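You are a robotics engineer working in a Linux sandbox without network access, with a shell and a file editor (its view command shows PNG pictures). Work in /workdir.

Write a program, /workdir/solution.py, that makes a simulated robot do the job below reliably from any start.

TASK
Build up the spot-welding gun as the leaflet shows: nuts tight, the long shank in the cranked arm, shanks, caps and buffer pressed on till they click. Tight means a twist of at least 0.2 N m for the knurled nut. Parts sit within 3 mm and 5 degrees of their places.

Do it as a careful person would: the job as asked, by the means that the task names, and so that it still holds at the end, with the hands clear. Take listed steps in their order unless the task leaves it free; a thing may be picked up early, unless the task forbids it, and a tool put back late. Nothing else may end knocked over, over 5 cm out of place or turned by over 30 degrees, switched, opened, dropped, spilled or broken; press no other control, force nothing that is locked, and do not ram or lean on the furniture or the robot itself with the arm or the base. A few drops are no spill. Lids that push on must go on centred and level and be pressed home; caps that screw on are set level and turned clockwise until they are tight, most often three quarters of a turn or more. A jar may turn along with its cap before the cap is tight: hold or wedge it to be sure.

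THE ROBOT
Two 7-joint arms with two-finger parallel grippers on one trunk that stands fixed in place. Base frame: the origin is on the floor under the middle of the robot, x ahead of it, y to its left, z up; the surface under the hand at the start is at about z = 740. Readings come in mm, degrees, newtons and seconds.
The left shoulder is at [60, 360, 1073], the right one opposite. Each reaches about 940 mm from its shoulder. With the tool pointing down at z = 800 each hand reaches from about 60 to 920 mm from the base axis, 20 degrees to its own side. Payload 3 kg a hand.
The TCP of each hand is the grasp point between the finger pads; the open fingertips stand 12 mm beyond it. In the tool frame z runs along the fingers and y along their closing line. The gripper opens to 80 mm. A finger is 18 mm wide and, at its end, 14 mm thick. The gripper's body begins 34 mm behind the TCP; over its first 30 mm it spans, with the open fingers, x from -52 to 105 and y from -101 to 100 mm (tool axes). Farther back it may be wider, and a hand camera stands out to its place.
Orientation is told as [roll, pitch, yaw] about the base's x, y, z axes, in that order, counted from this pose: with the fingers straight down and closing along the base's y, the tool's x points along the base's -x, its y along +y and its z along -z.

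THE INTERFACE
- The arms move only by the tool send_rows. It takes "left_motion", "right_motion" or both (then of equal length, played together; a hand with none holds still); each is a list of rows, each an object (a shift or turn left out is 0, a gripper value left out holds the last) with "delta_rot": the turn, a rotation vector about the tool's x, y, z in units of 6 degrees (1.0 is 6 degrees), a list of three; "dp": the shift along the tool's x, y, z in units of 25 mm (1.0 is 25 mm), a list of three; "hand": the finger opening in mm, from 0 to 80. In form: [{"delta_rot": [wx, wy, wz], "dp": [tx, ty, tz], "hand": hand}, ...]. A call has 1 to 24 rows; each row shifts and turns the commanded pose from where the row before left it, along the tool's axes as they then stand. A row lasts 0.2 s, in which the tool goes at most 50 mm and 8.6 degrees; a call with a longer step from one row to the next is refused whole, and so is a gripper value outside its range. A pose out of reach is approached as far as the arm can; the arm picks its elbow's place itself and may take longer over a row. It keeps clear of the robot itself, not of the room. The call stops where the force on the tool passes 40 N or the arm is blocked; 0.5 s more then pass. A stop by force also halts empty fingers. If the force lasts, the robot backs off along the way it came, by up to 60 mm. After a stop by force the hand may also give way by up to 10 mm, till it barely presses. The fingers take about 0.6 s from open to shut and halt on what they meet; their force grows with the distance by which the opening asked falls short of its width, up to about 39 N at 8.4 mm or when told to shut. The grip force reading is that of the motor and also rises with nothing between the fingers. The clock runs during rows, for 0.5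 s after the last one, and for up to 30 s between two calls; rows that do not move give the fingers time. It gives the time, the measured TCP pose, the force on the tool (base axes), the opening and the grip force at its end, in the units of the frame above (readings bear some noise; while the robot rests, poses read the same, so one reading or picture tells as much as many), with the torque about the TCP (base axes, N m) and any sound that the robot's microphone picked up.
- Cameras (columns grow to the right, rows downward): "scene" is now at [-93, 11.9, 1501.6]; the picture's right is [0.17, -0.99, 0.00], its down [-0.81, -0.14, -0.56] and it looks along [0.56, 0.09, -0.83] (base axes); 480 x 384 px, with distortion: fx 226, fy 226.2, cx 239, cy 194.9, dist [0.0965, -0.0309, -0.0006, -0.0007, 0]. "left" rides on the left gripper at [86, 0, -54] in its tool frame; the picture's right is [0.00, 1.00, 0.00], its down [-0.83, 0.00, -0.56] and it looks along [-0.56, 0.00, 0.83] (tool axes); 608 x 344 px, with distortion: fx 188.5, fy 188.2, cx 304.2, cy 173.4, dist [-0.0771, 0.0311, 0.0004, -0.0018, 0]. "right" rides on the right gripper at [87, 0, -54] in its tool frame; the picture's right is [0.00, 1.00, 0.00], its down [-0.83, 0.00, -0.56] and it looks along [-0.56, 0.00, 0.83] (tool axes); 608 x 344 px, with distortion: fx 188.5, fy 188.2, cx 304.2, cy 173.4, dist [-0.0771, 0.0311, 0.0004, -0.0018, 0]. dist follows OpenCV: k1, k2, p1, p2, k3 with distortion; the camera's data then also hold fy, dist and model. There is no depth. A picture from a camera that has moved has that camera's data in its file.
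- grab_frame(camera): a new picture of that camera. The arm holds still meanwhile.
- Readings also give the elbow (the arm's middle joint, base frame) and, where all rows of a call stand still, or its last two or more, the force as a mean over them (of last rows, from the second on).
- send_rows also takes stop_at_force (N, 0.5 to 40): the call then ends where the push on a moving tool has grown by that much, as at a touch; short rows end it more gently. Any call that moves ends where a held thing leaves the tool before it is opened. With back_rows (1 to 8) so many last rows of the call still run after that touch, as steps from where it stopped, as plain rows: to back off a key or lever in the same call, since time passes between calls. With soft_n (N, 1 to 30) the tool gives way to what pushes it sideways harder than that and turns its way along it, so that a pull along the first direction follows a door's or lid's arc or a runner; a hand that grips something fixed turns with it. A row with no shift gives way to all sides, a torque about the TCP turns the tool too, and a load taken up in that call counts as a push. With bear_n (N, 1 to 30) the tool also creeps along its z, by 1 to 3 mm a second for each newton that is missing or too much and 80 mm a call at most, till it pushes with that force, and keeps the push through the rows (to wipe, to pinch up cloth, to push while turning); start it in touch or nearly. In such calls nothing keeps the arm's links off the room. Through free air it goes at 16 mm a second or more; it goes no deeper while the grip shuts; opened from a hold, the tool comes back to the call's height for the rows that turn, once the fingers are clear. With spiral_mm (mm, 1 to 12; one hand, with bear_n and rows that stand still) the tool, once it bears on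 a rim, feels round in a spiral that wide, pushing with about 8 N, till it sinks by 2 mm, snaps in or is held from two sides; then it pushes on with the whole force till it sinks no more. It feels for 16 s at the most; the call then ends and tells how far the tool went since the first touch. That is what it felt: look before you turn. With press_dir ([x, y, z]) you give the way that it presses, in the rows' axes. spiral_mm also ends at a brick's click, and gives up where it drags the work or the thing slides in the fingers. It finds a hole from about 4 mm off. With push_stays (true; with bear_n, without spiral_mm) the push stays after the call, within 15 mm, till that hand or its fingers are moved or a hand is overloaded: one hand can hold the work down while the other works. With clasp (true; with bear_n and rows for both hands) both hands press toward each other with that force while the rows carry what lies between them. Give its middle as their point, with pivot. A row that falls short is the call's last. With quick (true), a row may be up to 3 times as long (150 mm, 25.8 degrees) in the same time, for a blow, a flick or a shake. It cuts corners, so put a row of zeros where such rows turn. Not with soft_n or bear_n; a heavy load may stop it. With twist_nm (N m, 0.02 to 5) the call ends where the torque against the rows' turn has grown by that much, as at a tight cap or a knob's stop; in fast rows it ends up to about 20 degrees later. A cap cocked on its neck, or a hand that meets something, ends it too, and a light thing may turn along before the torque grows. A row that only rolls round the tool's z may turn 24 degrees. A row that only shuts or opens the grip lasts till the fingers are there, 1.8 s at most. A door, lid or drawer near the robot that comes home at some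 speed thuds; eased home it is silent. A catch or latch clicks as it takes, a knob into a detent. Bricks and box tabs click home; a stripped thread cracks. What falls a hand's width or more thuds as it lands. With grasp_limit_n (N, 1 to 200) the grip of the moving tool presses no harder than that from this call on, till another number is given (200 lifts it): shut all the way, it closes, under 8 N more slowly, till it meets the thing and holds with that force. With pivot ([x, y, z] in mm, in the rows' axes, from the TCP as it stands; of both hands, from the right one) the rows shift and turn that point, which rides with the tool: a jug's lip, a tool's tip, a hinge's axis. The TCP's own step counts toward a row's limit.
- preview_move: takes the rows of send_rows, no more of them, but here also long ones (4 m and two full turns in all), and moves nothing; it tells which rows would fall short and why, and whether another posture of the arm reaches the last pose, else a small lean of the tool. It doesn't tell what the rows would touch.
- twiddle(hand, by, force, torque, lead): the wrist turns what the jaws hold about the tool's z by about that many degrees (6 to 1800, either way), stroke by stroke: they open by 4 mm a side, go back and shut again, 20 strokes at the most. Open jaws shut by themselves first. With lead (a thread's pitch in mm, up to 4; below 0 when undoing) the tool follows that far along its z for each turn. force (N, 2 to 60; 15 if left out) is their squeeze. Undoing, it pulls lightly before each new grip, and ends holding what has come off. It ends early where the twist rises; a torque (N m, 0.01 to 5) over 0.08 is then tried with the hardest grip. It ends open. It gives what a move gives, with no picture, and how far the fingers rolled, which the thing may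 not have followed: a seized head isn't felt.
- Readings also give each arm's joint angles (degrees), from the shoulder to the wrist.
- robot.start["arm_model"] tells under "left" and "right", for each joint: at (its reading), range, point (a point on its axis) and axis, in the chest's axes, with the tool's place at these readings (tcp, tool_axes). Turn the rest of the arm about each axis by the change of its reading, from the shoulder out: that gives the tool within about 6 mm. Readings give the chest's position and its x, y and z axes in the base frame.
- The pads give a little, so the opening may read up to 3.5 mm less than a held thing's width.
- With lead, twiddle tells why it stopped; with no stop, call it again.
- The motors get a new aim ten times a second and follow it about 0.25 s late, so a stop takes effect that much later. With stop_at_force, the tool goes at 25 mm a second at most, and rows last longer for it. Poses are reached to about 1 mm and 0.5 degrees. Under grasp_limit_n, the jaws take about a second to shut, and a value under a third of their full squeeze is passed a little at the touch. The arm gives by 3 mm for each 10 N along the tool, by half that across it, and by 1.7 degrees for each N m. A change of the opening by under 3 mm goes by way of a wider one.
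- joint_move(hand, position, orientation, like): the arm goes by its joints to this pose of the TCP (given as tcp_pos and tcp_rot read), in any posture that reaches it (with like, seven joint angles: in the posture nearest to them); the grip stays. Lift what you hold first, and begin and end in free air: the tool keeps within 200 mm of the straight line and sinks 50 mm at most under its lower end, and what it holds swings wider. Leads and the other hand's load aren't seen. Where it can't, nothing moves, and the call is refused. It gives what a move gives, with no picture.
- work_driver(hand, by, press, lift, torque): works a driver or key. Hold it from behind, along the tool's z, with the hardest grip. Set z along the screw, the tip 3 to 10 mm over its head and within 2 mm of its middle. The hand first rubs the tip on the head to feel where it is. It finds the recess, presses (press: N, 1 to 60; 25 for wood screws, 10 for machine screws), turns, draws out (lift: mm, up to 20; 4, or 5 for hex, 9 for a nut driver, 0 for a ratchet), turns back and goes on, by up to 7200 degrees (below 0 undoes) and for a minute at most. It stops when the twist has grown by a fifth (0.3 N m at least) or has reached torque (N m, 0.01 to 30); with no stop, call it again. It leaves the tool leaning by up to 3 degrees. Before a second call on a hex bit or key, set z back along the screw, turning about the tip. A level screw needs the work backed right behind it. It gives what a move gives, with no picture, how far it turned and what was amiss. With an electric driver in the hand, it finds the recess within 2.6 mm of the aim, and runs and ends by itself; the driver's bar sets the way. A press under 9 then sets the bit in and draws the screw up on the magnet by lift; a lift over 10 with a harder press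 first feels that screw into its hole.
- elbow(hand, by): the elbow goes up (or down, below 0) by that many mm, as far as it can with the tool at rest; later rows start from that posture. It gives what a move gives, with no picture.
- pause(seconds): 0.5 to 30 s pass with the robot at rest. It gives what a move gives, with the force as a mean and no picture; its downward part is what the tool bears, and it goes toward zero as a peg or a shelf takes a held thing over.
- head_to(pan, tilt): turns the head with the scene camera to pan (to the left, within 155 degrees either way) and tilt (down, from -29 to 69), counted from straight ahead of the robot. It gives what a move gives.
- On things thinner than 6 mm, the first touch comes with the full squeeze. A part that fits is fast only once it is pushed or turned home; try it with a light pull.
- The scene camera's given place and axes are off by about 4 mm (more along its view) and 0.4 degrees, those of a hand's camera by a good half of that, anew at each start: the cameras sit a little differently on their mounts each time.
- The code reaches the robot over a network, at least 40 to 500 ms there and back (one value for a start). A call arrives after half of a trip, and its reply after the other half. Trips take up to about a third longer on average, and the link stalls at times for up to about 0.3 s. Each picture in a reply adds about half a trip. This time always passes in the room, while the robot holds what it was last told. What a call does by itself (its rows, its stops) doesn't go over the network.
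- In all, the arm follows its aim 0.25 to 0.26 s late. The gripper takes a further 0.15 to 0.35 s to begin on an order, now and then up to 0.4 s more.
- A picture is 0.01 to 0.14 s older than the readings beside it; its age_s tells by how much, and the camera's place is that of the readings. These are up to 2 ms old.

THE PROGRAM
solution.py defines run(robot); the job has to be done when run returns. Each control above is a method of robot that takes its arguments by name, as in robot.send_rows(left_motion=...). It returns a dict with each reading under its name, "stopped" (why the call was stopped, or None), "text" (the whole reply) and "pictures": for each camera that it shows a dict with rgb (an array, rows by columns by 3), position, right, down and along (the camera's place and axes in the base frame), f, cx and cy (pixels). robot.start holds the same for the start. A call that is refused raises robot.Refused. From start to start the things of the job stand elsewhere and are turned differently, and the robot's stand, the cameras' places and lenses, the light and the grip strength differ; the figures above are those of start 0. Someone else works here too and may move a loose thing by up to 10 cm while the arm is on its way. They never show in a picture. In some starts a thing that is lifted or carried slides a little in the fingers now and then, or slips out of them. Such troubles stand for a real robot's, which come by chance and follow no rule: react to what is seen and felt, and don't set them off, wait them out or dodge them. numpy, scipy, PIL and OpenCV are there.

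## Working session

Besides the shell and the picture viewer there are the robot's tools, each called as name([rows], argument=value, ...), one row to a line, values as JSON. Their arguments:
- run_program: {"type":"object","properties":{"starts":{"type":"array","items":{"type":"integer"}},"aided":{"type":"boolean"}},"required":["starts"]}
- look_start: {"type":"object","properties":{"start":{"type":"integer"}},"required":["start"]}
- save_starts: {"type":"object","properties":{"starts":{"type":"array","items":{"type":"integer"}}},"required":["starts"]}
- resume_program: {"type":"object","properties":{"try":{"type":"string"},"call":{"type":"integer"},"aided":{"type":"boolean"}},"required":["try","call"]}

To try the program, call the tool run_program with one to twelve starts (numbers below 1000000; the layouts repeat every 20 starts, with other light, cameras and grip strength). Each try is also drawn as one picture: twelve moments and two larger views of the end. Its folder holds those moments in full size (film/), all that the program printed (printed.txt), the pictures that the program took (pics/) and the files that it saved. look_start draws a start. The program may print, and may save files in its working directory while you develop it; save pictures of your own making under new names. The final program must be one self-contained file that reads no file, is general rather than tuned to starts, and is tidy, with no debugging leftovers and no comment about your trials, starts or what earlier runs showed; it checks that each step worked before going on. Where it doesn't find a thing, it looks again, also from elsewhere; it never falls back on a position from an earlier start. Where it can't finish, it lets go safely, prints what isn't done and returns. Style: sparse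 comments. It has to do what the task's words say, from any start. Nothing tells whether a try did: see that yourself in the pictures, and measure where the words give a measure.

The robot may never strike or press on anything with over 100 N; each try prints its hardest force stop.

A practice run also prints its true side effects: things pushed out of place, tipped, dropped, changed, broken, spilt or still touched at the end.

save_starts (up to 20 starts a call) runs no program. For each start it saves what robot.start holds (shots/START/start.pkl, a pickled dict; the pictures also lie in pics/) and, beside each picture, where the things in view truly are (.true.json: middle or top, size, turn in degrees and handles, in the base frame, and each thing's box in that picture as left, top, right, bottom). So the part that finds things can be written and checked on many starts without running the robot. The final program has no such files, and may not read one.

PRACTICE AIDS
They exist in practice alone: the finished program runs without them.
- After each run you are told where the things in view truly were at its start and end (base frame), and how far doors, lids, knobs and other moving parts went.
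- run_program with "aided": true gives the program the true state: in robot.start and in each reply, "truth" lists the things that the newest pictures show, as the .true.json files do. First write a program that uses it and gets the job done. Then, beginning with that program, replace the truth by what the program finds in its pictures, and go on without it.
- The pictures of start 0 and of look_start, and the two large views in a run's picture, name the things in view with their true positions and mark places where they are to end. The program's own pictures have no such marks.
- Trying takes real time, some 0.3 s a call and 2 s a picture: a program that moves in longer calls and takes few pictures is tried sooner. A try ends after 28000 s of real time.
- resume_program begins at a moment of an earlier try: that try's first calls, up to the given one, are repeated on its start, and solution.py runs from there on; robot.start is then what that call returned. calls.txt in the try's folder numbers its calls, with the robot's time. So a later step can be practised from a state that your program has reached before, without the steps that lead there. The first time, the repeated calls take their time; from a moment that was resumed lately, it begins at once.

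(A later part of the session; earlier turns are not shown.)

```bash
cd /workdir && cat fake.py hook.py build.sh; tail -n 9 /tmp/y4_0.txt; tail -n 9 /tmp/y4_1.txt
```

```text
"a crude stand-in for the robot, to try the program's logic offline: python fake.py START [fault=step ...]"
from dry import *
import os
COL={'bench':(61,70,80),'steel':(120,120,120),'white':(215,215,215),'silver':(165,165,165),'grey':(105,105,105),'black':(30,30,30),'copper':(149,100,74),'brass':(139,120,66),'red':(136,50,50),'green':(55,90,56),None:(45,45,45)}
BOR={'nut':[(0,0,4.9)],'washer':[(0,0,6.8)],'sleeve':[(0,0,6.6)],'large bush':[(0,0,6.4)],'small bush':[(0,0,4.5)],'side plate':[(-32,0,6.5),(32,0,6.5)],'cranked arm':[(0,0,9.6),(8,62,6.5)],'shunt':[(0,0,4.8),(-97.7,85.9,4.8)],'clamp plate':[(-22,0,3.8),(0,0,5),(22,0,3.8)],'straight arm':[(-22,0,3.8),(0,0,5),(22,0,3.8)]}
BOR={id(SHAPES[k]):v for k,v in BOR.items()}
class Fake:
    class Refused(Exception): pass
    def __init__(s,k,faults):
        s.b,_=bench_for(k); s.start=pickle.load(open(f'/workdir/shots/{k}/start.pkl','rb')); s.state={a:b for a,b in s.start.items() if a!='pictures'}
        s.T={a.name:a.pose for a in fake_arms(k)}; s.C=dict(s.T); s.F={h:0*Z for h in s.T}; s.clicked=False; s.held={}; s.faults=faults; s.turned=0; s.k=0; s.rays={}; s.cam={}; s.rng=np.random.default_rng(k)
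        for n in s.T:
            v=View(s.start['pictures'][n]); s.cam[n]=inv(s.T[n])@v.T
    def seat(s): return s.b.seat(STEPS[s.k])
    def over(s,P):
        if s.k>19: return None
        l=(inv(s.seat())@P)[:3,3]
        return l[2] if norm(l[:2])<3 and -12<l[2]<STEPS[s.k].gates[0]+1 else None
    def contact(s,h,T,o):
        "the way out of a contact, in mm"
        p,H=s.held.get(h,(None,None)); st=STEPS[min(s.k,19)]
        if p:
            z=s.over(T@H)
            if z is not None and 'twist_nm' not in o:
                lim=THREAD-s.turned/288 if st.fixing=='screw' else 1.5 if st.fixing=='click' and not s.clicked else 0
                if st.fixing=='click' and not s.clicked and (lim-z)*3.3>(10 if st.name=='cap' else 5): s.clicked=True; s.heard='snap'; lim=0
                return max(lim-z,0)*s.seat()[:3,2]
            return max(0,739.8-apply(T@H,p.shape.points)[:,2].min())*Z
        if s.state[h+'_finger_gap']<5:
            for q in s.b.loose():
                d=hand_bulk(0).clearance(part_bulk(q.name),inv(T)@q.pose) if norm(q.centre-T[:3,3])<90 else 9
                if d<0 and apply(T,(0,0,12))[2]>q.centre[2]+0.3*(q.centre[2]-q.floor): s.on=q; return -d*Z
            for q in s.b.parts:
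                if q.step and q.step.fixing=='click':
                    L=apply(inv(q.pose)@T,level_grid(-9,9,0,14,12,1).reshape(-1,3).tolist()+level_grid(-9,9,0,14,6,1).reshape(-1,3).tolist()); top=q.shape.points[:,2].max(); L=L[(norm(L[:,:2])<4)&(L[:,2]>top-7)]
                    if len(L) and L[:,2].min()<top: return (top-L[:,2].min())*q.pose[:3,2]
        return 0*Z
    def joint_move(s,hand,position,orientation,like):
        s.T[hand]=s.C[hand]=tool_pose(position,orientation[2]); return s.send_rows(**{hand+'_motion':[{'dp':[0,0,0],'delta_rot':[0,0,0]}]})
    def drop(s,p,d=(0,0,0)):
        t=angle_between(p.pose[:3,2],Z); r=min(RESTS.get(p.name,(0,)),key=lambda r:abs(r-t))
        if p.name in ROUND: p.pose=shift(p.centre*(1,1,0)+(0,0,740)+d)@standing(p.name,(r,heading(p.pose[:3,2])+90))
        else: p.pose=at(*(p.pose[:3,3]+d),heading(p.pose[:3,0]))
        p.pose=on_bench(p.shape,p.pose,max(s.b.levels_under(p.centre,p)))
    def fault(s,n):
        if s.faults.get(n)==s.k: s.faults.pop(n); print('FAULT',n); return True
    def send_rows(s,left_motion=None,right_motion=None,**o):
        h='left' if left_motion else 'right'; rows=left_motion or right_motion; stop=heard=None; assert 0<len(rows)<25
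        for r in rows:
            d,w=25*np.array(r['dp']),6*np.array(r['delta_rot'])
            if norm(d)>50 or norm(w)>(24 if norm(w[:2])<1e-3 and norm(d)<1e-3 else 8.6): raise s.Refused(f'row {d} {w}')
        s.heard=None; F0=norm(s.F[h])
        for r in rows:
            d,w=25*np.array(r['dp']),6*np.array(r['delta_rot']); A=s.C[h]; B=A@shift(d)@turn(w); n=int(norm(d))+1; s.state['clock']+=0.2
            for i in range(n):
                s.on=None; s.C[h]=between(A,B,(i+1)/n); out=s.contact(h,s.C[h],o); T=shift(out)@s.C[h]; s.F[h]=3.3*out; p,H=s.held.get(h,(None,None))
                if norm(s.F[h])-F0>o.get('stop_at_force',40): stop='touch'
                if p and norm(d)+norm(w)>0.01:
                    if 'twist_nm' in o:
                        if s.turned>2150+(25 if o['twist_nm']>.2 else 0): stop='twist'; s.turned+=1000*(o['twist_nm']>.2); break
                        s.turned+=w[2]/n
                    p.pose=T@H
                    if T[2,3]>800 and norm(p.centre[:2]-apply(s.b.gun,(0,-20,0))[:2])>210 and norm(d[:2])>5:
                        if s.fault('drop'): s.drop(p,(-15,10,0)); del s.held[h]; s.state[h+'_finger_gap']=0; stop='left'; s.T[h]=T; break
                    if T[2,3]>800 and norm(d[:2])>5 and s.fault('slide'): s.held[h]=p,shift(0,0,4)@H
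                elif not p and s.state[h+'_finger_gap']<5:
                    if s.on and out[2]>0.5: s.on.pose=shift((T-s.T[h])[:3,3]*(1,1,0))@s.on.pose
                    elif not s.on:
                        for q in s.b.loose():
                            if norm(q.centre-T[:3,3])<50 and hand_bulk(0).clearance(part_bulk(q.name),inv(T)@q.pose)<0: q.pose=shift((T-s.T[h])[:3,3]*(1,1,0))@q.pose
                s.T[h]=T
                if stop: break
            if stop: break
            if 'hand' in r:
                g=r['hand']; p,H=s.held.get(h,(None,None)); T=s.T[h]
                if p and g>s.state[h+'_finger_gap']+1:
                    del s.held[h]; z=s.over(p.pose); st=STEPS[s.k]
                    if z is None: s.drop(p)
                    elif st.fixing=='screw' and s.turned<3000: p.pose=s.seat()@shift(0,0,THREAD-s.turned/288)
                    else:
                        p.pose=s.seat(); p.step=st; s.k+=1; s.turned=0; p.loosely=st.fixing=='click' and not s.clicked; s.clicked=False
                        if s.fault('move'):
                            for q in s.b.loose(STEPS[s.k].name)[:1]: q.pose=shift(-75,-30,0)@q.pose; q.pose=on_bench(q.shape,q.pose,748) if q.floor>742 else q.pose
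                if h not in s.held:
                    g0=s.state[h+'_finger_gap']; s.state[h+'_finger_gap']=g
                    for q in s.b.parts[::-1]:
                        if q.step and q.name in ELECTRODE and abs(T[:3,1]@q.pose[:3,2])>.9 and norm(q.centre-T[:3,3])<45 and g<40<g0:
                            last=max((x for x in s.b.parts if x.step and x.step.host==q.step.host),key=lambda x:[y is x.step for y in STEPS].index(True))
                            s.state[h+'_finger_gap']=[46,59,60.2,73.2][[y is last.step for y in STEPS].index(True)-16]
                            if last.loosely and o.get('grasp_limit_n',200)>=9: last.loosely=False; s.heard='snap'
                            break
                    for q in s.b.loose():
                        for pt,_,wd,_,_ in HOLDS[q.name]:
                            l=apply(inv(T)@q.pose,pt)
                            if h not in s.held and g<wd<g0 and abs(l[0])<4 and abs(l[1])<4 and -2<l[2]<13:
                                q.pose=shift(-l[1]*T[:3,1]*(1,1,0))@q.pose; s.held[h]=q,inv(T)@q.pose; s.state[h+'_finger_gap']=wd-0.8
        T=s.T[h]; s.state['clock']=round(s.state['clock']+0.8,1); s.state[h+'_tcp_pos']=T[:3,3].round(1).tolist()
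        s.state[h+'_tcp_rot']=Rotation.from_matrix(T[:3,:3]@DOWN[:3,:3].T).as_euler('xyz',True).round(2).tolist()
        if stop: s.T[h]=shift(s.state[h+'_tcp_pos']); s.T[h][:3,:3]=Rotation.from_euler('xyz',s.state[h+'_tcp_rot'],degrees=True).as_matrix()@DOWN[:3,:3]
        if stop: s.C[h]=s.T[h]; s.F[h]=0*Z
        sh=np.array([60,360*(1 if h=='left' else -1),1073]); s.state[h+'_elbow']=((sh+apply(T,-207*Z))/2+200*Z).tolist()
        s.state[h+'_force']=s.F[h].round(1).tolist()
        return {**s.state,'stopped':stop,'heard':s.heard}
    def elbow(s,**k): return {**s.state,'stopped':None}
    def grab_frame(s,camera):
        pic=dict(s.start['pictures'][camera]); v=View(pic); things=s.b.things()
        if camera!='scene':
            v.T=s.T[camera]@s.cam[camera]; things=things+[(hand_shape(round(s.state[camera+'_finger_gap'])+1),s.T[camera])]
            pic.update(position=v.T[:3,3].tolist(),right=v.T[:3,0],down=v.T[:3,1],along=v.T[:3,2])
        if camera not in s.rays: s.rays[camera]=lens_rays(tuple(2*v.size),tuple(2*v.f),tuple(2*v.c+0.5),tuple(v.dist))
        rays=s.rays[camera]; W=rays@v.T[:3,:3].T; depth=(740-v.eye[2])/np.minimum(W[:,2],-.01); P=v.eye+W*depth[:,None]
        lo,hi=s.b.outline.points.min(0),s.b.outline.points.max(0); img=np.where(((P>lo)&(P<hi)).all(1)[:,None],np.array(COL['bench'],'f4'),np.float32(50))
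        for shape,T in things:
            S=inv(T)@v.T; c=apply(inv(S),shape.centre); near=np.flatnonzero(rays@c>np.sqrt(max(c@c-shape.radius**2,0))-1e3*(norm(c)<shape.radius)); R=rays[near]@S[:3,:3].T
            for so in shape.solids:
                e=so.entry(S[:3,3],R); k=np.flatnonzero(e<depth[near]); Q=S[:3,3]+R[k]*e[k,None]
                N=so.planes[(so.planes[:,:3]@Q.T+so.planes[:,3:]).argmax(0),:3]; sh=0.75+0.25*(N@T[:3,:3].T@(0.3,0.4,1))
                for x,y,r in BOR.get(id(shape),[]): sh[(norm(Q[:,:2]-(x,y))<r)&(abs(N[:,2])>.9)]*=0.5
                depth[near[k]]=e[k]; img[near[k]]=sh[:,None]*COL['white' if shape is LEAFLET else so.paint]
        pic['rgb']=img.reshape(v.size[1],v.size[0],3).astype(np.uint8)
        return {'pictures':{camera:pic}}
if __name__=='__main__':
    k=int(sys.argv[1]); r=Fake(k,{a.split('=')[0]:int(a.split('=')[1]) for a in sys.argv[2:]}); d=f'runs/f{k}'; os.system(f'rm -rf {d}'); os.makedirs(d); os.chdir(d)
    ns={}; exec(compile(''.join(open(f).read() for f in sorted(glob.glob('/workdir/src/[a-y]_*.py'))+['/workdir/hook.py']),'/workdir/solution.py','exec'),ns); ns['run'](r); print('fitted',r.k)

import pickle,time,traceback,sys
np.set_printoptions(precision=1,suppress=True,linewidth=170)
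LOG=open('log.txt','w'); T0=time.time(); SP=[None]; ITEMS={}; QUIET=[0]
def log(*a): print(*a,file=LOG,flush=True)
def r1(v): return str(np.round(np.asarray(v,float),1).tolist()).replace(', ',' ')
class Spy:
    def __init__(s,r): s.r=r; s.start=r.start; s.Refused=r.Refused; s.n=0; s.pics=0; s.clock=0; SP[0]=s
    def __getattr__(s,name):
        def f(**k):
            if s.clock>LIMIT[0]: raise TooLong()
            o=getattr(s.r,name)(**k); s.n+=1
            if name!='grab_frame':
                h=k.get('hand') or ('left' if 'left_motion' in k else 'right'); s.clock=o['clock']
                extra={a:str(b)[:200] for a,b in o.items() if not a.startswith(('left','right','chest','head','text','pictures','clock','stops so','truth','stopped in','arm_model')) and b}
                extra.update({a:str(b)[:200] for a,b in o.items() if a.startswith(('the left','the right')) and b})
                log(f"    [{s.n}] {h[0]} {name if name!='send_rows' else len(k[h+'_motion'])} {({a:b for a,b in k.items() if 'motion' not in a and a not in('hand','press_dir')}) or ''} t{o['clock']} {o[h+'_tcp_pos']} r{o[h+'_tcp_rot']} F{o[h+'_force']} M{o[h+'_moment']} gap {o[h+'_finger_gap']} gf {o[h+'_gripper_force']} q{[round(q) for q in o[h+'_joint angles']]} {extra or ''}".replace(', ',' '))
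            else: s.last=o['pictures'][k['camera']]; s.truth=o.get('truth') or []; s.truth=s.truth.get('things',[]) if isinstance(s.truth,dict) else s.truth
            if name=='grab_frame' and k['camera']=='scene': pickle.dump(s.last,open(f'scene{s.n}.pkl','wb'))
            return o
        return f
_look=Arm.look
def look(self):
    v=_look(self); r=self.robot; r.pics+=1; v.number=r.pics; log(f'    [{r.n}] pic {r.pics} {self.name}')
    pic=dict(r.last); pic['rgb']=cv2.imencode('.jpg',np.asarray(pic['rgb'],np.uint8),[1,97,cv2.IMWRITE_JPEG_SAMPLING_FACTOR,cv2.IMWRITE_JPEG_SAMPLING_FACTOR_444])[1]
    b=ST[0].bench
    pickle.dump(dict(truth=r.truth,pic=pic,arm=self.name,tool=v.tool,gap=self.gap,mount=self.mount,bias=self.bias.copy(),balance=self.balance,bench=state(ST[0]) if b.outline else None),open(f'p{r.pics:03d}.pkl','wb'))
    return v
Arm.look=look
ST=[None]
def state(st): return dict(gun=st.bench.gun,tray=st.bench.tray,leaflet=st.bench.leaflet,outline=st.bench.outline.points,parts=[(p.name,p.pose,0,p.step is not None) for p in st.bench.parts],arms={a.name:(a.mount,a.bias,a.balance) for a in st.arms},load={a.name:(a.load.part.name,a.load.held) for a in st.arms if a.load})
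def wrap_(owner,name,before=None,after=None,quiet=False):
    f=getattr(owner,name) if owner else globals()[name]
    def g(*a,**k):
        c=before(*a,**k) if before else None
        QUIET[0]+=quiet
        try: o=f(*a,**k)
        finally: QUIET[0]-=quiet
        if after: after(o,c,*a,**k)
        return o
    if owner: setattr(owner,name,g)
    else: globals()[name]=g
def desc(g): return '%s%d/%d y%d'%(g.arm.name[0].upper(),np.degrees(np.arcsin(g.tool[2,0])),np.degrees(np.arcsin(g.tool[2,1])),heading(g.tool[:3,1])-90)
def tru(name,T):
    c=apply(T,SHAPES[name].centre); w=name.split()
    ts=[t for t in getattr(SP[0],'truth',[]) if 'centre' in t and all(x in t['name'].split() for x in w)]
    if not ts: return ''
    t=min(ts,key=lambda t:norm(t['centre']-c)); return ' <T%s t%d%s>'%(r1(t['centre']-c),t.get('tilt',0),'' if name in ROUND else ' y%.0f'%wrap(t['yaw']-heading(T[:3,0]),180))
def pd(p): return '%s %s t%d'%(p.name,r1(p.centre),angle_between(p.pose[:3,2],Z))+tru(p.name,p.pose)
def keep(views,name,T):
    for v in views: ITEMS.setdefault(v.number,[]).append((name,T,v.T))
    pickle.dump(ITEMS,open('items.pkl','wb'))
def _sv(o,c,st): pickle.dump(state(st),open('survey.pkl','wb')); log('SURVEY gun',r1(st.bench.gun[:3,3]),'missing',st.missing(),'cpu',round(time.process_time()))
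wrap_(Station,'survey',lambda st:ST.__setitem__(0,st),_sv,True)
wrap_(None,'build',lambda st,s:log(f'STEP {[x is s for x in STEPS].index(True)} {s.name} t{SP[0].clock} pic{SP[0].pics}'))
wrap_(None,'choose',lambda *a:time.process_time(),lambda o,c,*a:a[2] and log(' choose %.1f'%o[0],o[1] and o[1][0],o[1] and (desc(o[1][1])+' '+pd(o[1][1].part) if o[1][0]!='drag' else '%s %s %s '%(o[1][2].name,r1(o[1][4][:2]),o[1][5])+pd(o[1][1])),'%.0fs'%(time.process_time()-c)))
def _rf(o,c,views,name,T,doubt):
    if not QUIET[0]: keep(views,name,o[0]); log('  %s p%d q%.2f off'%(sys._getframe(2).f_code.co_name,views[0].number,o[1]),r1(apply(o[0],SHAPES[name].centre)-apply(T,SHAPES[name].centre)),'%.1f'%rotvec(o[0]@inv(T))[2],tru(name,o[0]))
wrap_(None,'refined',None,_rf)
wrap_(Station,'review',lambda st,*a:list(st.bench.parts),lambda o,c,st,views,*a:log(' !review',len(views),'last p%d'%(views[-1].number if views else 0),'forgot',[pd(p) for p in c if p not in st.bench.parts],'found',[pd(p) for p in st.bench.parts if p not in c],'missing',st.missing()),True)
wrap_(Station,'search',lambda st,n,p:log(' !search',n,r1(p)))
wrap_(Station,'travel',None,lambda o,c,st,a,g,*x:o or log(' !travel failed',a.name,r1(g[:3,3]),r1(a.pose[:3,3]),a.reply['stopped']))
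def _rg(o,c,st,vs,name):
    if name!='gun' and vs:
        v=vs[-1]; hp=st.bench.fitted(name).pose; h=inv(st.bench.gun)@hp; keep([v],name,hp)
        log('  register p%d'%v.number,'host %s %.1f'%(r1(h[:3,3]),heading(h[:3,0])),tru(name,hp))
wrap_(Station,'register',None,_rg)
wrap_(Station,'unwind',lambda st,a:log(' !unwind',a.name,r1(a.joints)))
def _ch(o,c,st,v,g):
    d=inv(c)@g.held; keep([v],g.part.name,v.tool@g.held); m=norm(apply(g.held,g.part.shape.centre)-apply(c,g.part.shape.centre))
    log(' !hold' if o<.45 or m>2.5 else '  hold','p%d'%v.number,'%.2f/%.2f'%(o,g.quality),r1(apply(g.held,g.part.shape.centre)-apply(c,g.part.shape.centre)),r1(rotvec(g.held@inv(c))),tru(g.part.name,v.tool@g.held))
wrap_(None,'check_hold',lambda st,v,g:g.held,_ch)
wrap_(None,'take',None,lambda o,c,st,g:log('  take gap %.1f/%.1f q%.2f'%(g.arm.gap,g.width,g.quality),tru(g.part.name,g.part.pose)) if o else log(' !take failed'))
wrap_(None,'bring',None,lambda o,c,st,a,s:o[0] is None and log(' !bring failed gap',a.gap))
def _po(o,c,a,s,pose,drop,firm,lift):
    e=(inv(pose)@a.pose@a.load.held)[:3,3]
    log('  push' if o and not PECK else ' !push' if o else ' !push failed','calls',SP[0].n-c,'at',r1(e),'drop',drop,'misses',' '.join(PECK),a.sounds,'pitch %.0f'%angle_between(a.pose[:3,2],-Z)); PECK.clear(); POSE[0]=None
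PECK=[]; POSE=[None]
def _pb(a,s,pose,*x): POSE[0]=pose; return SP[0].n
wrap_(None,'push_on',_pb,_po)
wrap_(None,'next_spot',None,lambda o,c,centre,m:PECK.append(r1(m[-1])))
def _in(o,c,a,*offs):
    if POSE[0] is not None and a.load: log('    . at',r1((inv(POSE[0])@a.pose@a.load.held)[:3,3]),'F',r1(o@POSE[0][:3,:3]),a.sounds or '')
REST=[0]
wrap_(Arm,'inch',None,_in)
def _hs(o,c,views,shape,seat,top):
    name=next(n for n in SHAPES if SHAPES[n] is shape)
    if not QUIET[0]: keep(views,name,o[1]); log('  seen' if len(views)==1 else ' !seen',[v.number for v in views],'h%.1f q%.2f'%((inv(seat)@o[1])[2,3],o[0]),tru(name,seat))
wrap_(None,'height_seen',None,_hs)
wrap_(None,'lies_true',lambda *a:SP[0].n,lambda o,c,st,a,s,p:log(' !not true' if not o else '  true',r1((inv(st.bench.seat(s))@a.load.part.pose)[:3,3])) if not o or swings_away(s) else 0)
wrap_(None,'press_down',None,lambda o,c,st,p,f:log(' !press',p.name,st.sounds))
GAPS=[]
wrap_(Arm,'squeeze',None,lambda o,c,a,f,*x:GAPS.append('%d:%.1f%s'%(f,a.gap,a.reply.get('heard') and '*' or '')))
wrap_(None,'pinch',lambda *a:GAPS.clear(),lambda o,c,st,p,s:log('  pinch' if o else ' !pinch failed',' '.join(GAPS),st.sounds))
wrap_(None,'lift_tip',None,lambda o,c,a,s,b,h:GAPS.append('^%.1f%s'%(h,a.reply.get('heard') and '*' or '')))
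wrap_(None,'hub_seat',None,lambda o,c,st,v:log('  hub p%d'%v.number,r1((inv(o)@st.bench.fitted('cranked arm').pose)[:2,3]),'%.1f'%heading((inv(o)@st.bench.fitted('cranked arm').pose)[:3,0])))
wrap_(None,'shake_in',lambda *a:log(' !shake'))
wrap_(None,'rock',lambda *a:SP[0].n,lambda o,c,a,s:GAPS.append('rock%d'%(SP[0].n-c)))
wrap_(None,'weighs_too_much',None,lambda o,c,a:o and log(' !heavy',a.force))
LIMIT=[3000]
class TooLong(Exception): pass
wrap_(None,'slide',None,lambda o,c,a,m,p:log('  slid',r1(o),'of',r1(m)))
wrap_(None,'true_up',lambda st:log('STEP 20 check'),lambda o,c,st:log('  pin',r1((inv(st.bench.gun)@st.bench.fitted('pin').pose)[:3,3]-(8,62,32.8)),tru('pin',st.bench.fitted('pin').pose)))
wrap_(Arm,'raise_elbow',lambda a:log('  elbow sag %.0f'%a.elbow_sag))
wrap_(None,'swing_crank',lambda st,*a:SP[0].n,lambda o,c,st,*a:log('  swing calls',SP[0].n-c))
wrap_(None,'reseat',lambda *a:GAPS.clear(),lambda o,c,st,p:log(' !reseat',p.name,' '.join(GAPS),st.sounds))
wrap_(None,'make_fast',None,lambda o,c,st,a,p,s:log('  fast' if o else ' !not fast',st.sounds))
TURN=[]
def _rt(o,c,a,yaw,pace=23,**k):
    if k: TURN.append('%d%s'%(c-a.polar(a.pose)[2],('' if o else '*')+('' if pace>3 else '#%.2f'%a.reply[a.name+'_moment'][2])))
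wrap_(None,'roll_to',lambda a,*x,**k:a.polar(a.aim)[2],_rt)
wrap_(None,'tighten',lambda *a:TURN.clear(),lambda o,c,*a:log('  tighten' if o else ' !tighten failed',o and o.name,sum(int(t.split('*')[0].split('#')[0]) for t in TURN),' '.join(TURN[-4:]),len(TURN)))
wrap_(None,'set_down',lambda *a:log(' !set_down'))
_run=run
def run(robot):
    r=Spy(robot)
    try: _run(r)
    except TooLong: log(' !TOO LONG'); print('too long')
    except Exception: log(traceback.format_exc()); print(traceback.format_exc()[-600:])
    log(*s)
cat src/[a-y]_*.py > solution.py; [ "$1" = final ] || cat hook.py $1 >> solution.py; python -m py_compile solution.py && wc -l solution.py
017_start49 missing [] changed [] 47s
017_start51 missing [] changed [('clamp plate', array([310., 252., 745.]), np.float64(1.0))] 42s
018_start53 missing [] changed [] 57s
018_start55 missing [] changed [] 50s
018_start57 missing [] changed [] 58s
018_start59 missing [] changed [] 42s
018_start61 missing ['sleeve'] changed [] 49s
018_start63 missing [] changed [] 47s
019_start65 missing [] changed [] 44s
017_start50 missing [] changed [] 41s
018_start52 missing [] changed [] 45s
018_start54 missing [] changed [] 59s
018_start56 missing [] changed [] 56s
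018_start58 missing [] changed [] 48s
018_start60 missing [] changed [] 41s
018_start62 missing [] changed [] 50s
019_start64 missing [] changed [] 42s
019_start66 missing [] changed [] 42s
```

```bash
cd /workdir && cat src/d_arm.py src/n_hands.py
```

```text
# ---------------------------------------------------------------- the arms

DOWN = turn(Y, 180)
FULL_GRIP = 200
CAMERA = np.array([86.0, 0, -54])
SIGHT = np.array([-0.37, 0, 0.93])


def tool_pose(position, yaw=0, pitch=0, roll=0):
    return shift(position) @ turn(Z, yaw) @ turn(X, roll) @ turn(Y, pitch) @ DOWN


@functools.cache
def hand_shape(gap):
    return Shape(finger_solids(gap) + HAND_BODY[:1])


@functools.cache
def hand_bulk(gap):
    return Bulk([(s, np.eye(4)) for s in (finger_solids(gap) if gap is not None else []) + HAND_BODY])


def eased(pose, step):
    """Poses along a way, slow at both ends and at most a step or 8 degrees apart."""
    probe = [pose(t) for t in np.linspace(0, 1, 9)]
    steps = [inv(a) @ b for a, b in zip(probe, probe[1:])]
    n = int(8 * max(max(norm(s[:3, 3]) / step, norm(rotvec(s)) / 8) for s in steps)) + 1
    shares = np.cumsum([0.5] + [1] * (n - 1) + [0.5]) / n if n > 1 else [1]
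    return [pose(t) for t in shares]


def straight(A, B, step):
    return eased(lambda t: between(A, B, t), step)


class Arm:
    def __init__(self, robot, name, sounds):
        self.robot, self.name, self.sounds = robot, name, sounds
        self.side = 1 if name == 'left' else -1
        self.shoulder = np.array(robot.start['chest position']) + (60, 360 * self.side, 0)
        self.mount, self.bias = np.eye(4), np.zeros(3)
        self.offsets = []
        self.balance = None
        self.parked = False
        self.load = None
        self.mishaps = []
        self.note(robot.start)
        self.aim, self.rest = self.pose, self.force

    def note(self, reply):
        self.reply = reply
        self.pose = shift(reply[self.name + '_tcp_pos'] + self.bias)
        self.pose[:3, :3] = Rotation.from_euler('xyz', reply[self.name + '_tcp_rot'], degrees=True).as_matrix() @ DOWN[:3, :3]
        self.gap = reply[self.name + '_finger_gap']
        self.force = np.array(reply[self.name + '_force'])
        self.joints = np.array(reply[self.name + '_joint angles'])
        self.sounds += re.findall('snap|pop', str(reply.get('heard')))
        return reply

    @property
    def lost_load(self):
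        return self.load is not None and self.gap < self.load.width - 5

    @property
    def elbow_sag(self):
        """How far the elbow has swung out of the upright plane through shoulder and wrist."""
        normal = unit(np.cross(Z, apply(self.pose, -207 * Z) - self.shoulder))
        return abs((self.reply[self.name + '_elbow'] - self.shoulder) @ normal)

    def rebase(self, offset, views):
        """Shifts this arm's readings, so that both arms agree on where things are."""
        self.bias = self.bias + offset
        self.aim, self.pose = shift(offset) @ self.aim, shift(offset) @ self.pose
        for view in views:
            view.T, view.tool = shift(offset) @ view.T, shift(offset) @ view.tool
            view.masks = [(shape, view.tool) for shape, _ in view.masks]

    def call(self, control, **arguments):
        self.note(getattr(self.robot, control)(hand=self.name, **arguments))
        self.aim = self.pose
        return self.reply

    def raise_elbow(self):
        with contextlib.suppress(self.robot.Refused):
            self.call('elbow', by=200)

    def posture(self, T):
        """With the elbow up: the wrist's distance from the shoulder, its level part, and the hand's bend and roll."""
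        ahead, side, axis = T[:3, :3].T
        flange = T[:3, 3] - 207 * axis - self.shoulder
        forearm, rounds = flange * (1, 1, 0), []
        for _ in range(3):
            back = forearm @ axis * axis - forearm
            back /= math.hypot(*back, 1e-6)
            x, y, z = (flange + 88 * back).tolist()
            distance, level = math.hypot(x, y, z), math.hypot(x, y, 1e-6)
            d = min(max(distance, 70), 719)
            dip = math.acos((d * d + 392.8 ** 2 - 326.6 ** 2) / (2 * d * 392.8)) + 0.211 - math.atan2(z, level)
            forearm = np.array([math.cos(dip) * x / level, math.cos(dip) * y / level, -math.sin(dip)])
            rounds.append((level, math.degrees(-forearm @ back)))
        return distance, *rounds[0], wrap(math.degrees(math.atan2(side @ back, ahead @ back)) + 45 * self.side) - 45 * self.side

    def strain(self, T):
        """0 for an easy pose, up to 1 at the limits of the arm; above 1 it is out of reach."""
        distance, level, bend, roll = self.posture(T)
        return max(0, (distance - 622) / 93, (290 - level) / 72, (8 - bend) / 22, (abs(roll + 45 * self.side) - 110) / 38)

    def awkwardness(self, T):
        """A cost for a rolled wrist, and for poses like those in which something went wrong before."""
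        alike = sum(norm(T[:3, 3] - M[:3, 3]) < 20 and np.trace(T[:3, :3].T @ M[:3, :3]) > 2.8 for M in self.mishaps)
        return 0.3 * (self.posture(T)[3] / 90) ** 2 + 3 * alike

    def polar(self, T):
        """Radius and heading from the shoulder, and the hand's yaw, counted so that the wrist can follow it."""
        d = T[:3, 3] - self.shoulder
        yaw = heading(T[:3, 1]) - 90
        return np.array([norm(d[:2]), heading(d), heading(d) + wrap(yaw - heading(d) + 45 * self.side) - 45 * self.side])

    def arc(self, A, B, inward=0):
        """The tool's poses on a swing about the shoulder, as a function of the share of the way."""
        a, b = self.polar(A), self.polar(B)
        A0, B0 = turn(Z, -a[2]) @ A, turn(Z, -b[2]) @ B

        def pose(t):
            radius, bearing, yaw = a + t * (b - a) - (inward * np.sin(np.pi * t), 0, 0)
            T = turn(Z, yaw) @ between(A0, B0, t)
            T[:2, 3] = apply(turn(Z, bearing), radius * X)[:2] + self.shoulder[:2]
            return T
        return pose

    def send(self, path, gap=None, **options):
        """Plays one row for each tool pose of the path, and tells whether the hand followed to the end."""
        for i in range(0, len(path), 24):
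            rows = []
            for T in path[i:i + 24]:
                step = inv(self.aim) @ T
                rows.append({'dp': (step[:3, 3] / 25).round(5).tolist(), 'delta_rot': (rotvec(step) / 6).round(5).tolist()})
                if gap is not None:
                    rows[-1]['hand'] = float(np.clip(gap, 0, 80))
                self.aim = T
            self.note(self.robot.send_rows(**{self.name + '_motion': rows}, **options))
            if self.reply['stopped'] or apart(self.aim, self.pose) > 16:
                self.aim = self.pose
                return False
        # Rows are relative, so the reckoned command has to be kept near the readings.
        if 'twist_nm' not in options:
            self.aim = between(self.aim, self.pose, 1 if apart(self.aim, self.pose) > 5 else 0.35)
        return True

    def line(self, goal, step=30, gap=None, **options):
        return self.send(straight(self.aim, goal, step), gap, **options)

    def nudge(self, offset, **options):
        return self.line(shift(offset) @ self.aim, **options)

    def inch(self, *offsets):
        """Makes a short step for each offset, rests, and gives the mean force at rest, less the tare."""
        path = [shift(offset) @ self.aim for offset in np.cumsum(offsets or [0 * Z], 0)]
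        self.send(path + 2 * path[-1:])
        return self.force - self.rest

    def tare(self):
        self.inch()
        self.rest = self.force

    def ease(self, within=2):
        """Gives way till it hardly pushes."""
        for _ in range(6):
            if norm(self.force - self.rest) > within:
                self.inch(np.clip(0.17 * (self.force - self.rest), -3, 3))

    def press(self, offset, force):
        """Creeps by the offset, giving way sideways. Tells whether it met that force, or a click, on the way."""
        goal, direction, heard = self.pose[:3, 3] + offset, unit(offset), len(self.sounds)
        push, aside = 0, 0 * Z
        for _ in range(30):
            left = (goal - self.pose[:3, 3]) @ direction
            if left < 0.4:
                break
            felt = self.inch(min(left, 0.7 if push > 1.5 else 1.3) * direction + 0.12 * aside * (norm(aside) > 1.5))
            push = -felt @ direction
            aside = felt + push * direction
            if push > force or self.sounds[heard:]:
                return True
        return False

    def squeeze(self, force, gap=0):
        self.send([self.aim] * 5, gap, grasp_limit_n=force)

    def release(self, gap):
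        """Opens from a light squeeze, and only then allows the full grip again."""
        self.grip(gap)
        self.send([self.aim], gap, grasp_limit_n=FULL_GRIP)

    def feel(self, offset, force=5, pace=3):
        """Goes by the offset or up to a touch, and tells how much of the way is left. A touch has to recur to count."""
        goal = shift(offset) @ self.aim
        for _ in range(4):
            before = self.pose[:3, 3]
            if self.line(goal, pace, stop_at_force=force):
                return 0
            left = (goal[:3, 3] - self.pose[:3, 3]) @ unit(np.asarray(offset, float))
            if left < 1.5 or norm(self.pose[:3, 3] - before) < 2:
                break
        return left

    def settle(self, goal, within=0.4, point=(0, 0, 0), axis=Z):
        """Steps on until the readings, not only the command, put the tool's point at the goal across the axis."""
        for _ in range(6):
            error, angle = apply(goal, point) - apply(self.pose, point), rotvec(goal @ inv(self.pose))
            if norm(error - 0.7 * (error @ axis) * axis) < within and norm(angle) < within:
                break
            self.line(shift(0.7 * error) @ turned_about(self.aim, apply(self.aim, point), angle, 0.7))

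    def grip(self, gap):
        for _ in range(3):
            if self.send([self.aim] * 2, gap) or self.gap > gap - 2 > 0:
                break

    def look(self):
        pic = self.robot.grab_frame(camera=self.name)['pictures'][self.name]
        view = View({**pic, 'position': pic['position'] + self.bias}, self.mount)
        self.offsets.append(inv(view.given) @ self.pose)
        # The camera's place is steadier than the tool's reading, so the tool's pose is taken from it.
        offset = shift(np.median([T[:3, 3] for T in self.offsets], 0))
        offset[:3, :3] = Rotation.from_matrix([T[:3, :3] for T in self.offsets]).mean().as_matrix()
        view.tool = view.given @ offset
        view.masks = [(hand_shape(round(self.gap) + 1), view.tool)]
        view.arm, view.balance = self, self.balance
        return view


# ---------------------------------------------------------------- taking, sliding and setting down

HOVER = 45
# How freely a held part rolls, tips and swivels in the fingers.
WOBBLES = {'shunt': (5, 4, 5), 'cranked arm': (1.5, 3, 6)}


def gone_by(part, pose):
    return norm(apply(pose, part.shape.points) - apply(part.pose, part.shape.points)).max()


def approach(station, arm, part, tool, gap):
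    """Goes over a loose part and looks at it. Gives the tool's pose as corrected by the look, or None."""
    if not station.travel(arm, shift(0, 0, HOVER) @ tool, gap):
        arm.mishaps.append(tool)
        return None
    pose, quality = refined([station.glance(arm, part)], part.name, part.pose, 3)
    trusted, part.just_found = part.just_found, False
    if quality > 0.4 and gone_by(part, pose) < 6:
        pose = between(part.pose, pose, 0.35 if gone_by(part, pose) < 2.2 else 1)
        tool, part.pose = pose @ inv(part.pose) @ tool, pose
    elif not trusted:
        return station.find_again(part)
    return tool


def come_down(arm, tool, height=18):
    """Lowers the hand to the pose, true to the readings over the last stretch, and tells whether nothing was in the way."""
    over = shift(0, 0, height) @ tool
    if arm.feel(over[:3, 3] - arm.aim[:3, 3], 6, 5) > 3:
        return False
    arm.settle(over, 0.7)
    return arm.feel(tool[:3, 3] - arm.pose[:3, 3], 5) < 3


def weighs_too_much(arm):
    """Whether something else has come up with a small part."""
    if arm.load.part.name not in ROUND or arm.force[2] > -1.8:
        return False
    arm.inch()
    return arm.force[2] < -2.2


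def take(station, grip):
    arm, part = grip.arm, grip.part
    tool = approach(station, arm, part, grip.tool, grip.opening)
    if tool is None:
        return False
    if come_down(arm, tool):
        arm.grip(0)
        if -4.5 < arm.gap - grip.width < 3.5:
            view = station.glance(arm, part)
            off = inv(view.tool) @ tool
            pose = view.tool @ shift(off[0, 3], 0, off[2, 3]) @ turn(Y, rotvec(off)[1]) @ grip.held
            spread = (0.3, 1, 1.5, 0, 0, 0) if part.name in ROUND else (1.5, 1.5, 0.3, 0, 0, 3)
            seen = fit([view], part.shape, pose, spread, (4, 2.5, 1.5, 1.5), about=pose @ shift(part.shape.centre))
            grip.quality = match([view], part.shape, seen)
            part.pose = seen if grip.quality > 0.25 else pose
            grip.held, arm.load = inv(view.tool) @ part.pose, grip
            if arm.feel(10 * Z, 16, 5) < 3 and not weighs_too_much(arm):
                return True
            arm.feel(tool[:3, 3] - arm.pose[:3, 3], 5)
            arm.load = None
        arm.grip(grip.opening)
    arm.mishaps.append(tool)
    station.bench.empty_grabs.append(part.centre)
    arm.nudge(HOVER * Z)
    station.find_again(part)
    return False


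def let_go(arm, room=7):
    grip, arm.load = arm.load, None
    grip.part.pose = arm.pose @ grip.held
    arm.grip(grip.width + room)
    arm.nudge(35 * Z)


def still_held(station, arm):
    """If the part has slipped out of the fingers, looks for it below."""
    if not arm.lost_load:
        return True
    part, arm.load = arm.load.part, None
    part.pose = arm.pose @ shift(-part.shape.centre)
    station.find_again(part)
    return False


def check_hold(station, view, grip):
    """Measures how the part sits in the fingers now. Gives the quality of that, as a share of the best so far."""
    part, small = grip.part, grip.part.name in ROUND
    view.expect(station.bench.things(part))
    part.pose = view.tool @ grip.held
    pinch = at(*apply(view.tool, (0, 0, 7)), heading(view.tool[:3, 1]) - 90)
    roll, tip, swivel = (0, 2 * (part.name not in ELECTRODE), 0) if small else WOBBLES.get(part.name, (1.5, 4, 1.5))
    in_sight = len(seen_edges(view, part.shape, part.pose))

    def tried(slide, angle):
        return shift(0, 0, -slide) @ pinch @ turn(Z if swivel > tip else Y, angle) @ inv(pinch) @ part.pose

    def fitted(slide, angle):
        pose = fit([view], part.shape, tried(slide, angle), (0.5, 0.5, 2.5, roll, tip, swivel), (5, 3, 2, 1.5, 1.5), about=pinch)
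        score, count = edge_score([view], part.shape, pose)
        score = score * min(count / (in_sight + 1), 1) - gone_by(part, pose) / 70 if small else match([view], part.shape, pose)
        return score - slide / 300 - min(abs(angle), 20) / 400, pose

    quality, pose = max((fitted(0, angle) for angle in ((0, 2, -2, 4, -4, 6, -6) if swivel > tip else (0,))), key=lambda o: o[0])
    if quality < 0.8 * grip.quality:
        guesses = itertools.product((0, 3, 6, 10), (0,) if not tip else range(-24, 25, 8) if small else range(-56, 57, 4))
        painted = paint_scorer([view], part.shape, part.pose, 25 if small else 200)
        guesses = sorted(guesses, key=lambda g: -painted(tried(*g)))
        quality, pose = max([(quality, pose)] + [fitted(*g) for g in guesses[:8] + [(3, 0), (6, 0)]], key=lambda o: o[0])
    share = quality / max(grip.quality, 0.01)
    if share > 0.45 and (not small or gone_by(part, pose) > 1.5):
        part.pose, grip.held, grip.quality = pose, inv(view.tool) @ pose, max(quality, grip.quality)
    return share


def set_down(station, arm, target):
    """Puts the held part on a free spot, the right way up if it can, and looks how it came to lie."""
    grip, bench = arm.load, station.bench
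    part = grip.part
    cost, pose, rest = best_set_down(bench, station.arms, grip, grip.held, target,
                                     lambda: min(onward_cost(bench, station.arms, part, target), 40))
    if pose is None:
        pose = rest = anywhere(bench, station.arms, grip)
    arrived = station.travel(arm, shift(0, 0, 22) @ pose @ inv(grip.held))
    if still_held(station, arm):
        arm.feel(-25 * Z if arrived else (BENCH_LEVEL - arm.pose[2, 3]) * Z, 3, 2)
        girth = 2 * norm(part.shape.points[:, :2]).max() if part.name in ROUND else 0
        let_go(arm, 12 + max(girth - grip.width, 0))
        station.find_again(part)


def slide(arm, move, pressing):
    """Goes along the bench, keeping up a light push if it is pressing. Gives the way that it made."""
    arm.tare()
    touched = not pressing or arm.press(-11 * Z, 4)
    start, count = arm.pose[:3, 3], int(norm(move) / 15) + 1
    for _ in range(count if touched else 0):
        if pressing:
            arm.inch(np.clip((arm.inch()[2] - 6) / 4, max(start[2] - 3 - arm.pose[2, 3], -1.5), 3) * Z)
        if not arm.nudge(move / count, step=4, stop_at_force=10):
            break
    made = (arm.pose[:3, 3] - start) * (1, 1, 0)
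    arm.nudge(3 * Z if pressing else -2 * unit(move))
    return made


def drag(station, part, arm, tool, move, pressing):
    """Slides a part with the shut fingers, which press on its top or push it from behind."""
    tool, start = approach(station, arm, part, tool, 2), part.centre
    if tool is not None:
        if come_down(arm, shift(0, 0, 5 * pressing) @ tool, 12):
            part.pose = shift(slide(arm, move, pressing)) @ part.pose
        arm.nudge(HOVER * Z)
        station.find_again(part)
        if any(norm(other.centre - start) < 6 for other in station.bench.loose(part.name)):
            arm.mishaps.append(tool)
```

```bash
cd /workdir && cat dry.py | head -40; cat src/g_find.py; sed -n 1,80p src/e_plan.py
```

```text
from lay import *
import glob
def bench_for(s):
    b,L,R=layout(s); gx,gy=b.gun[:2,3]
    f=glob.glob(f'/workdir/runs/0[01][09]_start{s}/survey.pkl')
    if f:
        d=pickle.load(open(f[-1],'rb'))
        if len(d['parts'])==20:
            b=Bench(d['gun'],d['tray'],d['leaflet']); b.parts=[Part(n,T) for n,T,_,_ in d['parts']]
    b.outline=Solid(box(gx-276,gx+430,gy-620,gy+660,0,2000),edges=False)
    return b,(L,R)
def desc(g): return 'E'*(g.hold[1] is Z)+'%s%d/%d'%(g.arm.name[0].upper(),np.degrees(np.arcsin(g.tool[2,0])),np.degrees(np.arcsin(g.tool[2,1])))
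def dry(s,upto=20,loud=False):
    b,arms=bench_for(s); o=[]; t=time.time()
    for k,st in enumerate(STEPS[:upto]):
        target=b.seat(st)
        for p in b.loose():
            if st.name in HEAVY and p.name!=st.name and b.headroom(p,[(SHAPES[st.name],target)])<4:
                tg=b.gun@shift(0,0,100); c,g=plan_relay(b,arms,p,grips(b,arms,p),tg)
                o.append(f'{k} early {p.name} {c:.1f}')
                if g: p.pose=best_set_down(b,arms,g,g.held,tg,lambda:onward_cost(b,arms,p,tg))[2]
        for tries in range(5):
            ps=b.loose(st.name); t1=time.time()
            c,a=choose(b,arms,ps,target); dt=time.time()-t1; slow=' %.0fs'%dt if dt>5 else ''
            if a is None or c==np.inf: o.append(f'**{k} {st.name} FAIL**'); p=ps[0]; break
            if a[0]=='fit':
                p=a[1].part
                if c>6.5 or loud: o.append(f'{k} {st.name} {c:.1f} {desc(a[1])}{slow}')
                break
            if a[0]=='relay':
                g=a[1]; p=g.part; c2,T,rest=best_set_down(b,arms,g,g.held,target,lambda:onward_cost(b,arms,p,target)); p.pose=rest
                o.append(f'{k} {st.name} relay {c:.1f} {desc(g)} t{angle_between(T[:3,2],Z):.0f}{slow}')
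            else:
                p=a[1]; p.pose=shift(a[4])@p.pose; o.append(f'{k} {st.name} drag {c:.1f} {a[2].name[0]} {a[4][:2].round().astype(int).tolist()} {a[5]}{slow}')
        else: o.append('**LOOP**')
        p.pose=target; p.step=st
    print(s,'%.0fs'%(time.time()-t),' | '.join(o),flush=True); return b,arms
if __name__=='__main__':
    for s in sys.argv[1:]: dry(int(s))


# ---------------------------------------------------------------- finding things

HUES = {'red': (0, 13), 'copper': (37, 13), 'brass': (76, 13), 'green': (137, 22)}


def ramp(v, low, high):
    return np.clip((v - low) / (high - low), 0, 1)


def bench_colour(views):
    P = level_grid(300, 850, -450, 700, BENCH_LEVEL, 10).reshape(-1, 3)
    colours = np.vstack([v.sample(v.project(P[v.sees(P)])) for v in views if v.sees(P).any()])
    blueness = np.log(colours[:, 2] + 4) - np.log(colours[:, 0] + 4)
    return np.median(colours[blueness > np.percentile(blueness, 60)], 0)


def paint_maps(view, paints):
    """How well each pixel matches each paint, with the bench's blue as the white balance."""
    r, g, b = np.log((view.img + 4) / (view.balance + 4).astype(np.float32)).transpose(2, 0, 1)
    light, u, v = (r + g + b) / 3, r - g - 0.14, g - b - 0.135
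    strength, hue = ramp(np.hypot(u, v), 0.12, 0.26), np.degrees(np.arctan2(v, u))
    blue = ramp(-(u + v) * 0.707, 0.05, 0.13) * (1 - ramp(np.abs(u - v), 0.12, 0.25))
    neutral = (1 - blue) * (1 - strength)
    maps = {'bench': blue, 'steel': neutral, 'grey': neutral, 'black': neutral * ramp(-light, -0.1, 0.15),
            'white': neutral * ramp(light, 0.3, 0.6), 'silver': neutral * ramp(light, -0.1, 0.3)}
    if {'grey', 'black'} & set(paints) and view.expected is not None:
        open_bench = view.expected == PAINTS.index('bench')
        shaded = ramp(cv2.dilate(light, np.ones((31, 31))) - light, 0.2, 0.45)
        maps['grey'] = neutral * np.where(open_bench, 1, shaded)
        maps['black'] = neutral * ramp(0.25 * open_bench - light, -0.1, 0.15)
    for paint in set(paints) & set(HUES):
        maps[paint] = strength * np.exp(-0.5 * (wrap(hue - HUES[paint][0]) / HUES[paint][1]) ** 4)
    return np.dstack([maps[paint] for paint in paints]).astype(np.float32)


def probe_search(views, probes, poses):
    """The pose at which groups of points (paint, weight, points) fall best on their paints."""
    total = np.zeros(len(poses))
    for view in views:
        maps = paint_maps(view, [paint for paint, _, _ in probes])
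        placed = inv(view.T) @ poses
        for k, (_, weight, P) in enumerate(probes):
            uv = view.pixels((P @ placed[:, :3, :3].transpose(0, 2, 1) + placed[:, None, :3, 3]).astype(np.float32))
            total += weight * np.where(view.holds(uv), view.sample(uv, maps[..., k].copy()), 0.3).mean(1)
    return poses[total.argmax()]


def pose_grid(centre, reach, step, turns):
    offsets = level_grid(-reach[0], reach[0], -reach[1], reach[1], 0, step).reshape(-1, 3)
    poses = np.repeat([centre @ turn(Z, a) for a in turns], len(offsets), 0)
    poses[:, :3, 3] += np.tile(offsets, (len(turns), 1))
    return poses


def rim(x0, x1, y0, y1, z=0, spacing=25):
    return outline_mark([(x0, y0, z), (x1, y0, z), (x1, y1, z), (x0, y1, z)], spacing)[0]


def leaflet_points(u, t):
    return np.array([(a, 162 * b, 263 * b) for a in u for b in t])


GUN_PROBES = [('steel', 1, rim(-138, 160, -114, 79, 9)), ('bench', 1, rim(-156, 180, -133, 98)),
              ('copper', 0.4, np.array([(x, -100, 35) for x in range(-30, 75, 12)] + [(x, -54, 55) for x in (32, 55, 75)]))]
TRAY_PROBES = [('white', 1, rim(-88, 88, -87, 87, 8)), ('white', -1, rim(-104, 104, -103, 103, 4)),
               ('copper', 0.3, np.array([(x, y, 16) for x in CRADLES for y in (-65, -57)]))]
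LEAFLET_PROBES = [('white', 1, np.vstack([leaflet_points(range(-200, 201, 25), [0.02]),
                                          leaflet_points((-205, 205), np.arange(0.05, 1, 0.1))])),
                  ('white', -1, np.vstack([leaflet_points(range(-200, 201, 25), [-0.04]),
                                           leaflet_points((-224, 224), np.arange(0.05, 1, 0.1))]))]


def coarse_pose(views, probes, guess, reach, turns):
    T = probe_search(views, probes, pose_grid(guess, reach, 12, range(-turns, turns + 1, 6)))
    return probe_search(views, probes, pose_grid(T, (12, 12), 3, np.arange(-6, 6.1, 1.5)))


def find_fixtures(views):
    gun = coarse_pose(views, GUN_PROBES, at(620, 100, BENCH_LEVEL, -90), (300, 300), 24)
    tray = coarse_pose(views, TRAY_PROBES, gun @ shift(330, 0, 0), (200, 180), 30)
    leaflet = coarse_pose(views, LEAFLET_PROBES, gun @ shift(-40, 160, 0), (90, 200), 24)
    return gun, tray, leaflet


def calibrate(views, gun, tray, reaches=(8, 6, 4, 3, 2)):
    """Fits the camera's seat on the hand together with the poses of gun and tray."""
    def poses(x):
        return twist(x[:6]), gun @ at(*x[6:10]), tray @ at(x[10], x[11], x[8], x[12])

    def scene(x):
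        mount, gun, tray = poses(x)
        return [(v, v.given @ mount, shape, T) for v in views for shape, T in ((GUN, gun), (TRAY, tray))]

    mount, gun, tray = poses(align(scene, (2, 2, 3, 0.2, 0.2, 0.2, 9, 9, 0.3, 3, 9, 9, 3), reaches))
    for view in views:
        view.T = view.given @ mount
    return mount, gun, tray


def closer_pose(views, probes, T):
    return probe_search(views, probes, pose_grid(T, (28, 28), 4, range(-6, 7, 2)))


def best_of_neighbours(views, shape, T):
    """Guards against a fit that has caught on edges which run beside the right ones."""
    for axis in (X, Y, X):
        poses = [fit(views, shape, T @ shift(way * axis), (3, 3, 0, 0, 0, 1), (3, 2, 1.5)) for way in range(-16, 17, 4)]
        T = max(poses, key=lambda T: edge_score(views, shape, T)[0])
    return T


# ---------------------------------------------------------------- the bench and the ways to take hold of things

def at(x, y, z, yaw=0):
    return shift(x, y, z) @ turn(Z, yaw)


def across(angle):
    return turn(Z, angle)[:3, 0]


# Where a part is pinched: the point, the closing line (None on a round part), the width there,
# how far the fingertips may go past the point, and a cost for the less handy ones.
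HOLDS = {
    'straight arm': [((x, 0, 10), Y, 16, 7, abs(x + 63) / 6) for x in (-63, -53, -73, -85)],
    'clamp plate': [((x, 0, 5), Y, 24, 4, abs(x) / 12) for x in (0, -12, 12, -22, 22)] + [((0, 0, 5), X, 66, 4, 2)],
    'nut': [((0, 0, 10), None, 25.2, 6, 0), ((0, 0, 11.5), None, 25.2, 3, 2), ((0, 0, 7), None, 25.2, 3, 3)],
    'buffer': [((0, 0, 11), None, 18, 7, 0), ((0, 0, 13), None, 18, 4, 1.5), ((0, 0, 5), None, 18, 4, 3)],
    'washer': [((0, 0, 2.4), None, 34, 8, 0)],
    'sleeve': [((0, 0, 21), None, 19.6, 8, 0), ((0, 0, 25), None, 19.6, 4, 1.5)],
    'cranked arm': [((*CRANK_STUD, 30), across(a), 7.6, 5, abs(a - 116) / 40) for a in (116, 86, 146, 56, 176, 26)]
    + [((*s * across(151)[:2], 10), across(61), 37.4 - s / 8, 7, 3 + abs(s - 63) / 6) for s in (63, 56, 48)],
    'large bush': [((0, 0, 22), None, 30, 4, 0), ((0, 0, 5), None, 17.4, 4, 2)],
    'small bush': [((0, 0, 12), None, 20, 4, 0), ((0, 0, 2), None, 11.4, 3, 3), ((0, 0, 2), None, 11.4, 0.5, 4)],
    'pin': [((0, 0, 33), None, 18, 4, 0), ((0, 0, 11), None, 7.8, 4, 4)],
    'side plate': [((x, 0, 5), Y, 32, 4, abs(x) / 12) for x in (0, -12, 12, -24, 24)],
    'shunt': [((-87, 10.3, 7), across(44), 16, 5.5, 0), ((-76, 3.7, 7), across(69), 14, 5.5, 0.7),
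              ((-94, 20.7, 7), across(25.5), 15, 5.5, 1.5)],
    'short shank': [((0, 0, 27), None, 16, 4, 0)],
    'long shank': [((0, 0, 33), None, 16, 4, 0)],
    'cap': [((0, 0, 11), None, 16, 4, 0)],
}
ROUND = {name for name, holds in HOLDS.items() if holds[0][1] is None}
# One that lies on its side can also be taken by its two ends.
for _name in ROUND - {'washer'}:
    _length = SHAPES[_name].points[:, 2].max()
    HOLDS[_name].append(((0, 0, _length / 2), Z, _length, 4, 3))
TWO_WAY = {'clamp plate', 'side plate'}
ELECTRODE = {'short shank', 'long shank', 'cap'}
# These tip in the fingers unless the hand stands square over them.
HEAVY = {'straight arm', 'cranked arm', 'shunt'}
# The tilts at which a part can lie, the handiest first.
RESTS = {'nut': (0, 90, 180, 49), 'buffer': (0, 90, 180), 'sleeve': (0, 90), 'large bush': (0, 73, 180), 'small bush': (0, 67, 180),
         'pin': (0, 79, 180), 'short shank': (90,), 'long shank': (90,), 'cap': (90, 0, 180), 'clamp plate': (0, 90)}
# How far off such a tilt it may be let go and still come to lie so.
LEEWAYS = {('pin', 0): 2, ('nut', 90): 13, ('small bush', 67): 35}
# How far over its seat a part may be let go.
DROPS = {'washer': (0, 8, 14), 'sleeve': (0, 6), 'large bush': (3,), 'small bush': (3,)}
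PITCHES = (0, 10, -10, 18, -18, 25, -25, 32, -31, 39, -36, 45, 52)


class Part:
    def __init__(self, name, pose):
        self.name, self.shape, self.pose = name, SHAPES[name], pose
        self.step = None
        self.just_found = self.strayed = False

    @property
    def centre(self):
        return apply(self.pose, self.shape.centre)

    @property
    def floor(self):
        return apply(self.pose, self.shape.points)[:, 2].min()

    @property
    def lying(self):
        return self.name in ROUND and abs(self.pose[2, 2]) < 0.8

    def overlaps(self, other):
        return any(b.shape.distance(apply(inv(b.pose) @ a.pose, [s.centre for s in a.shape.solids])).min() < 2
                   for a, b in ((self, other), (other, self)))


@functools.cache
def part_bulk(name):
    return Bulk([(s, np.eye(4)) for s in SHAPES[name].solids])
```

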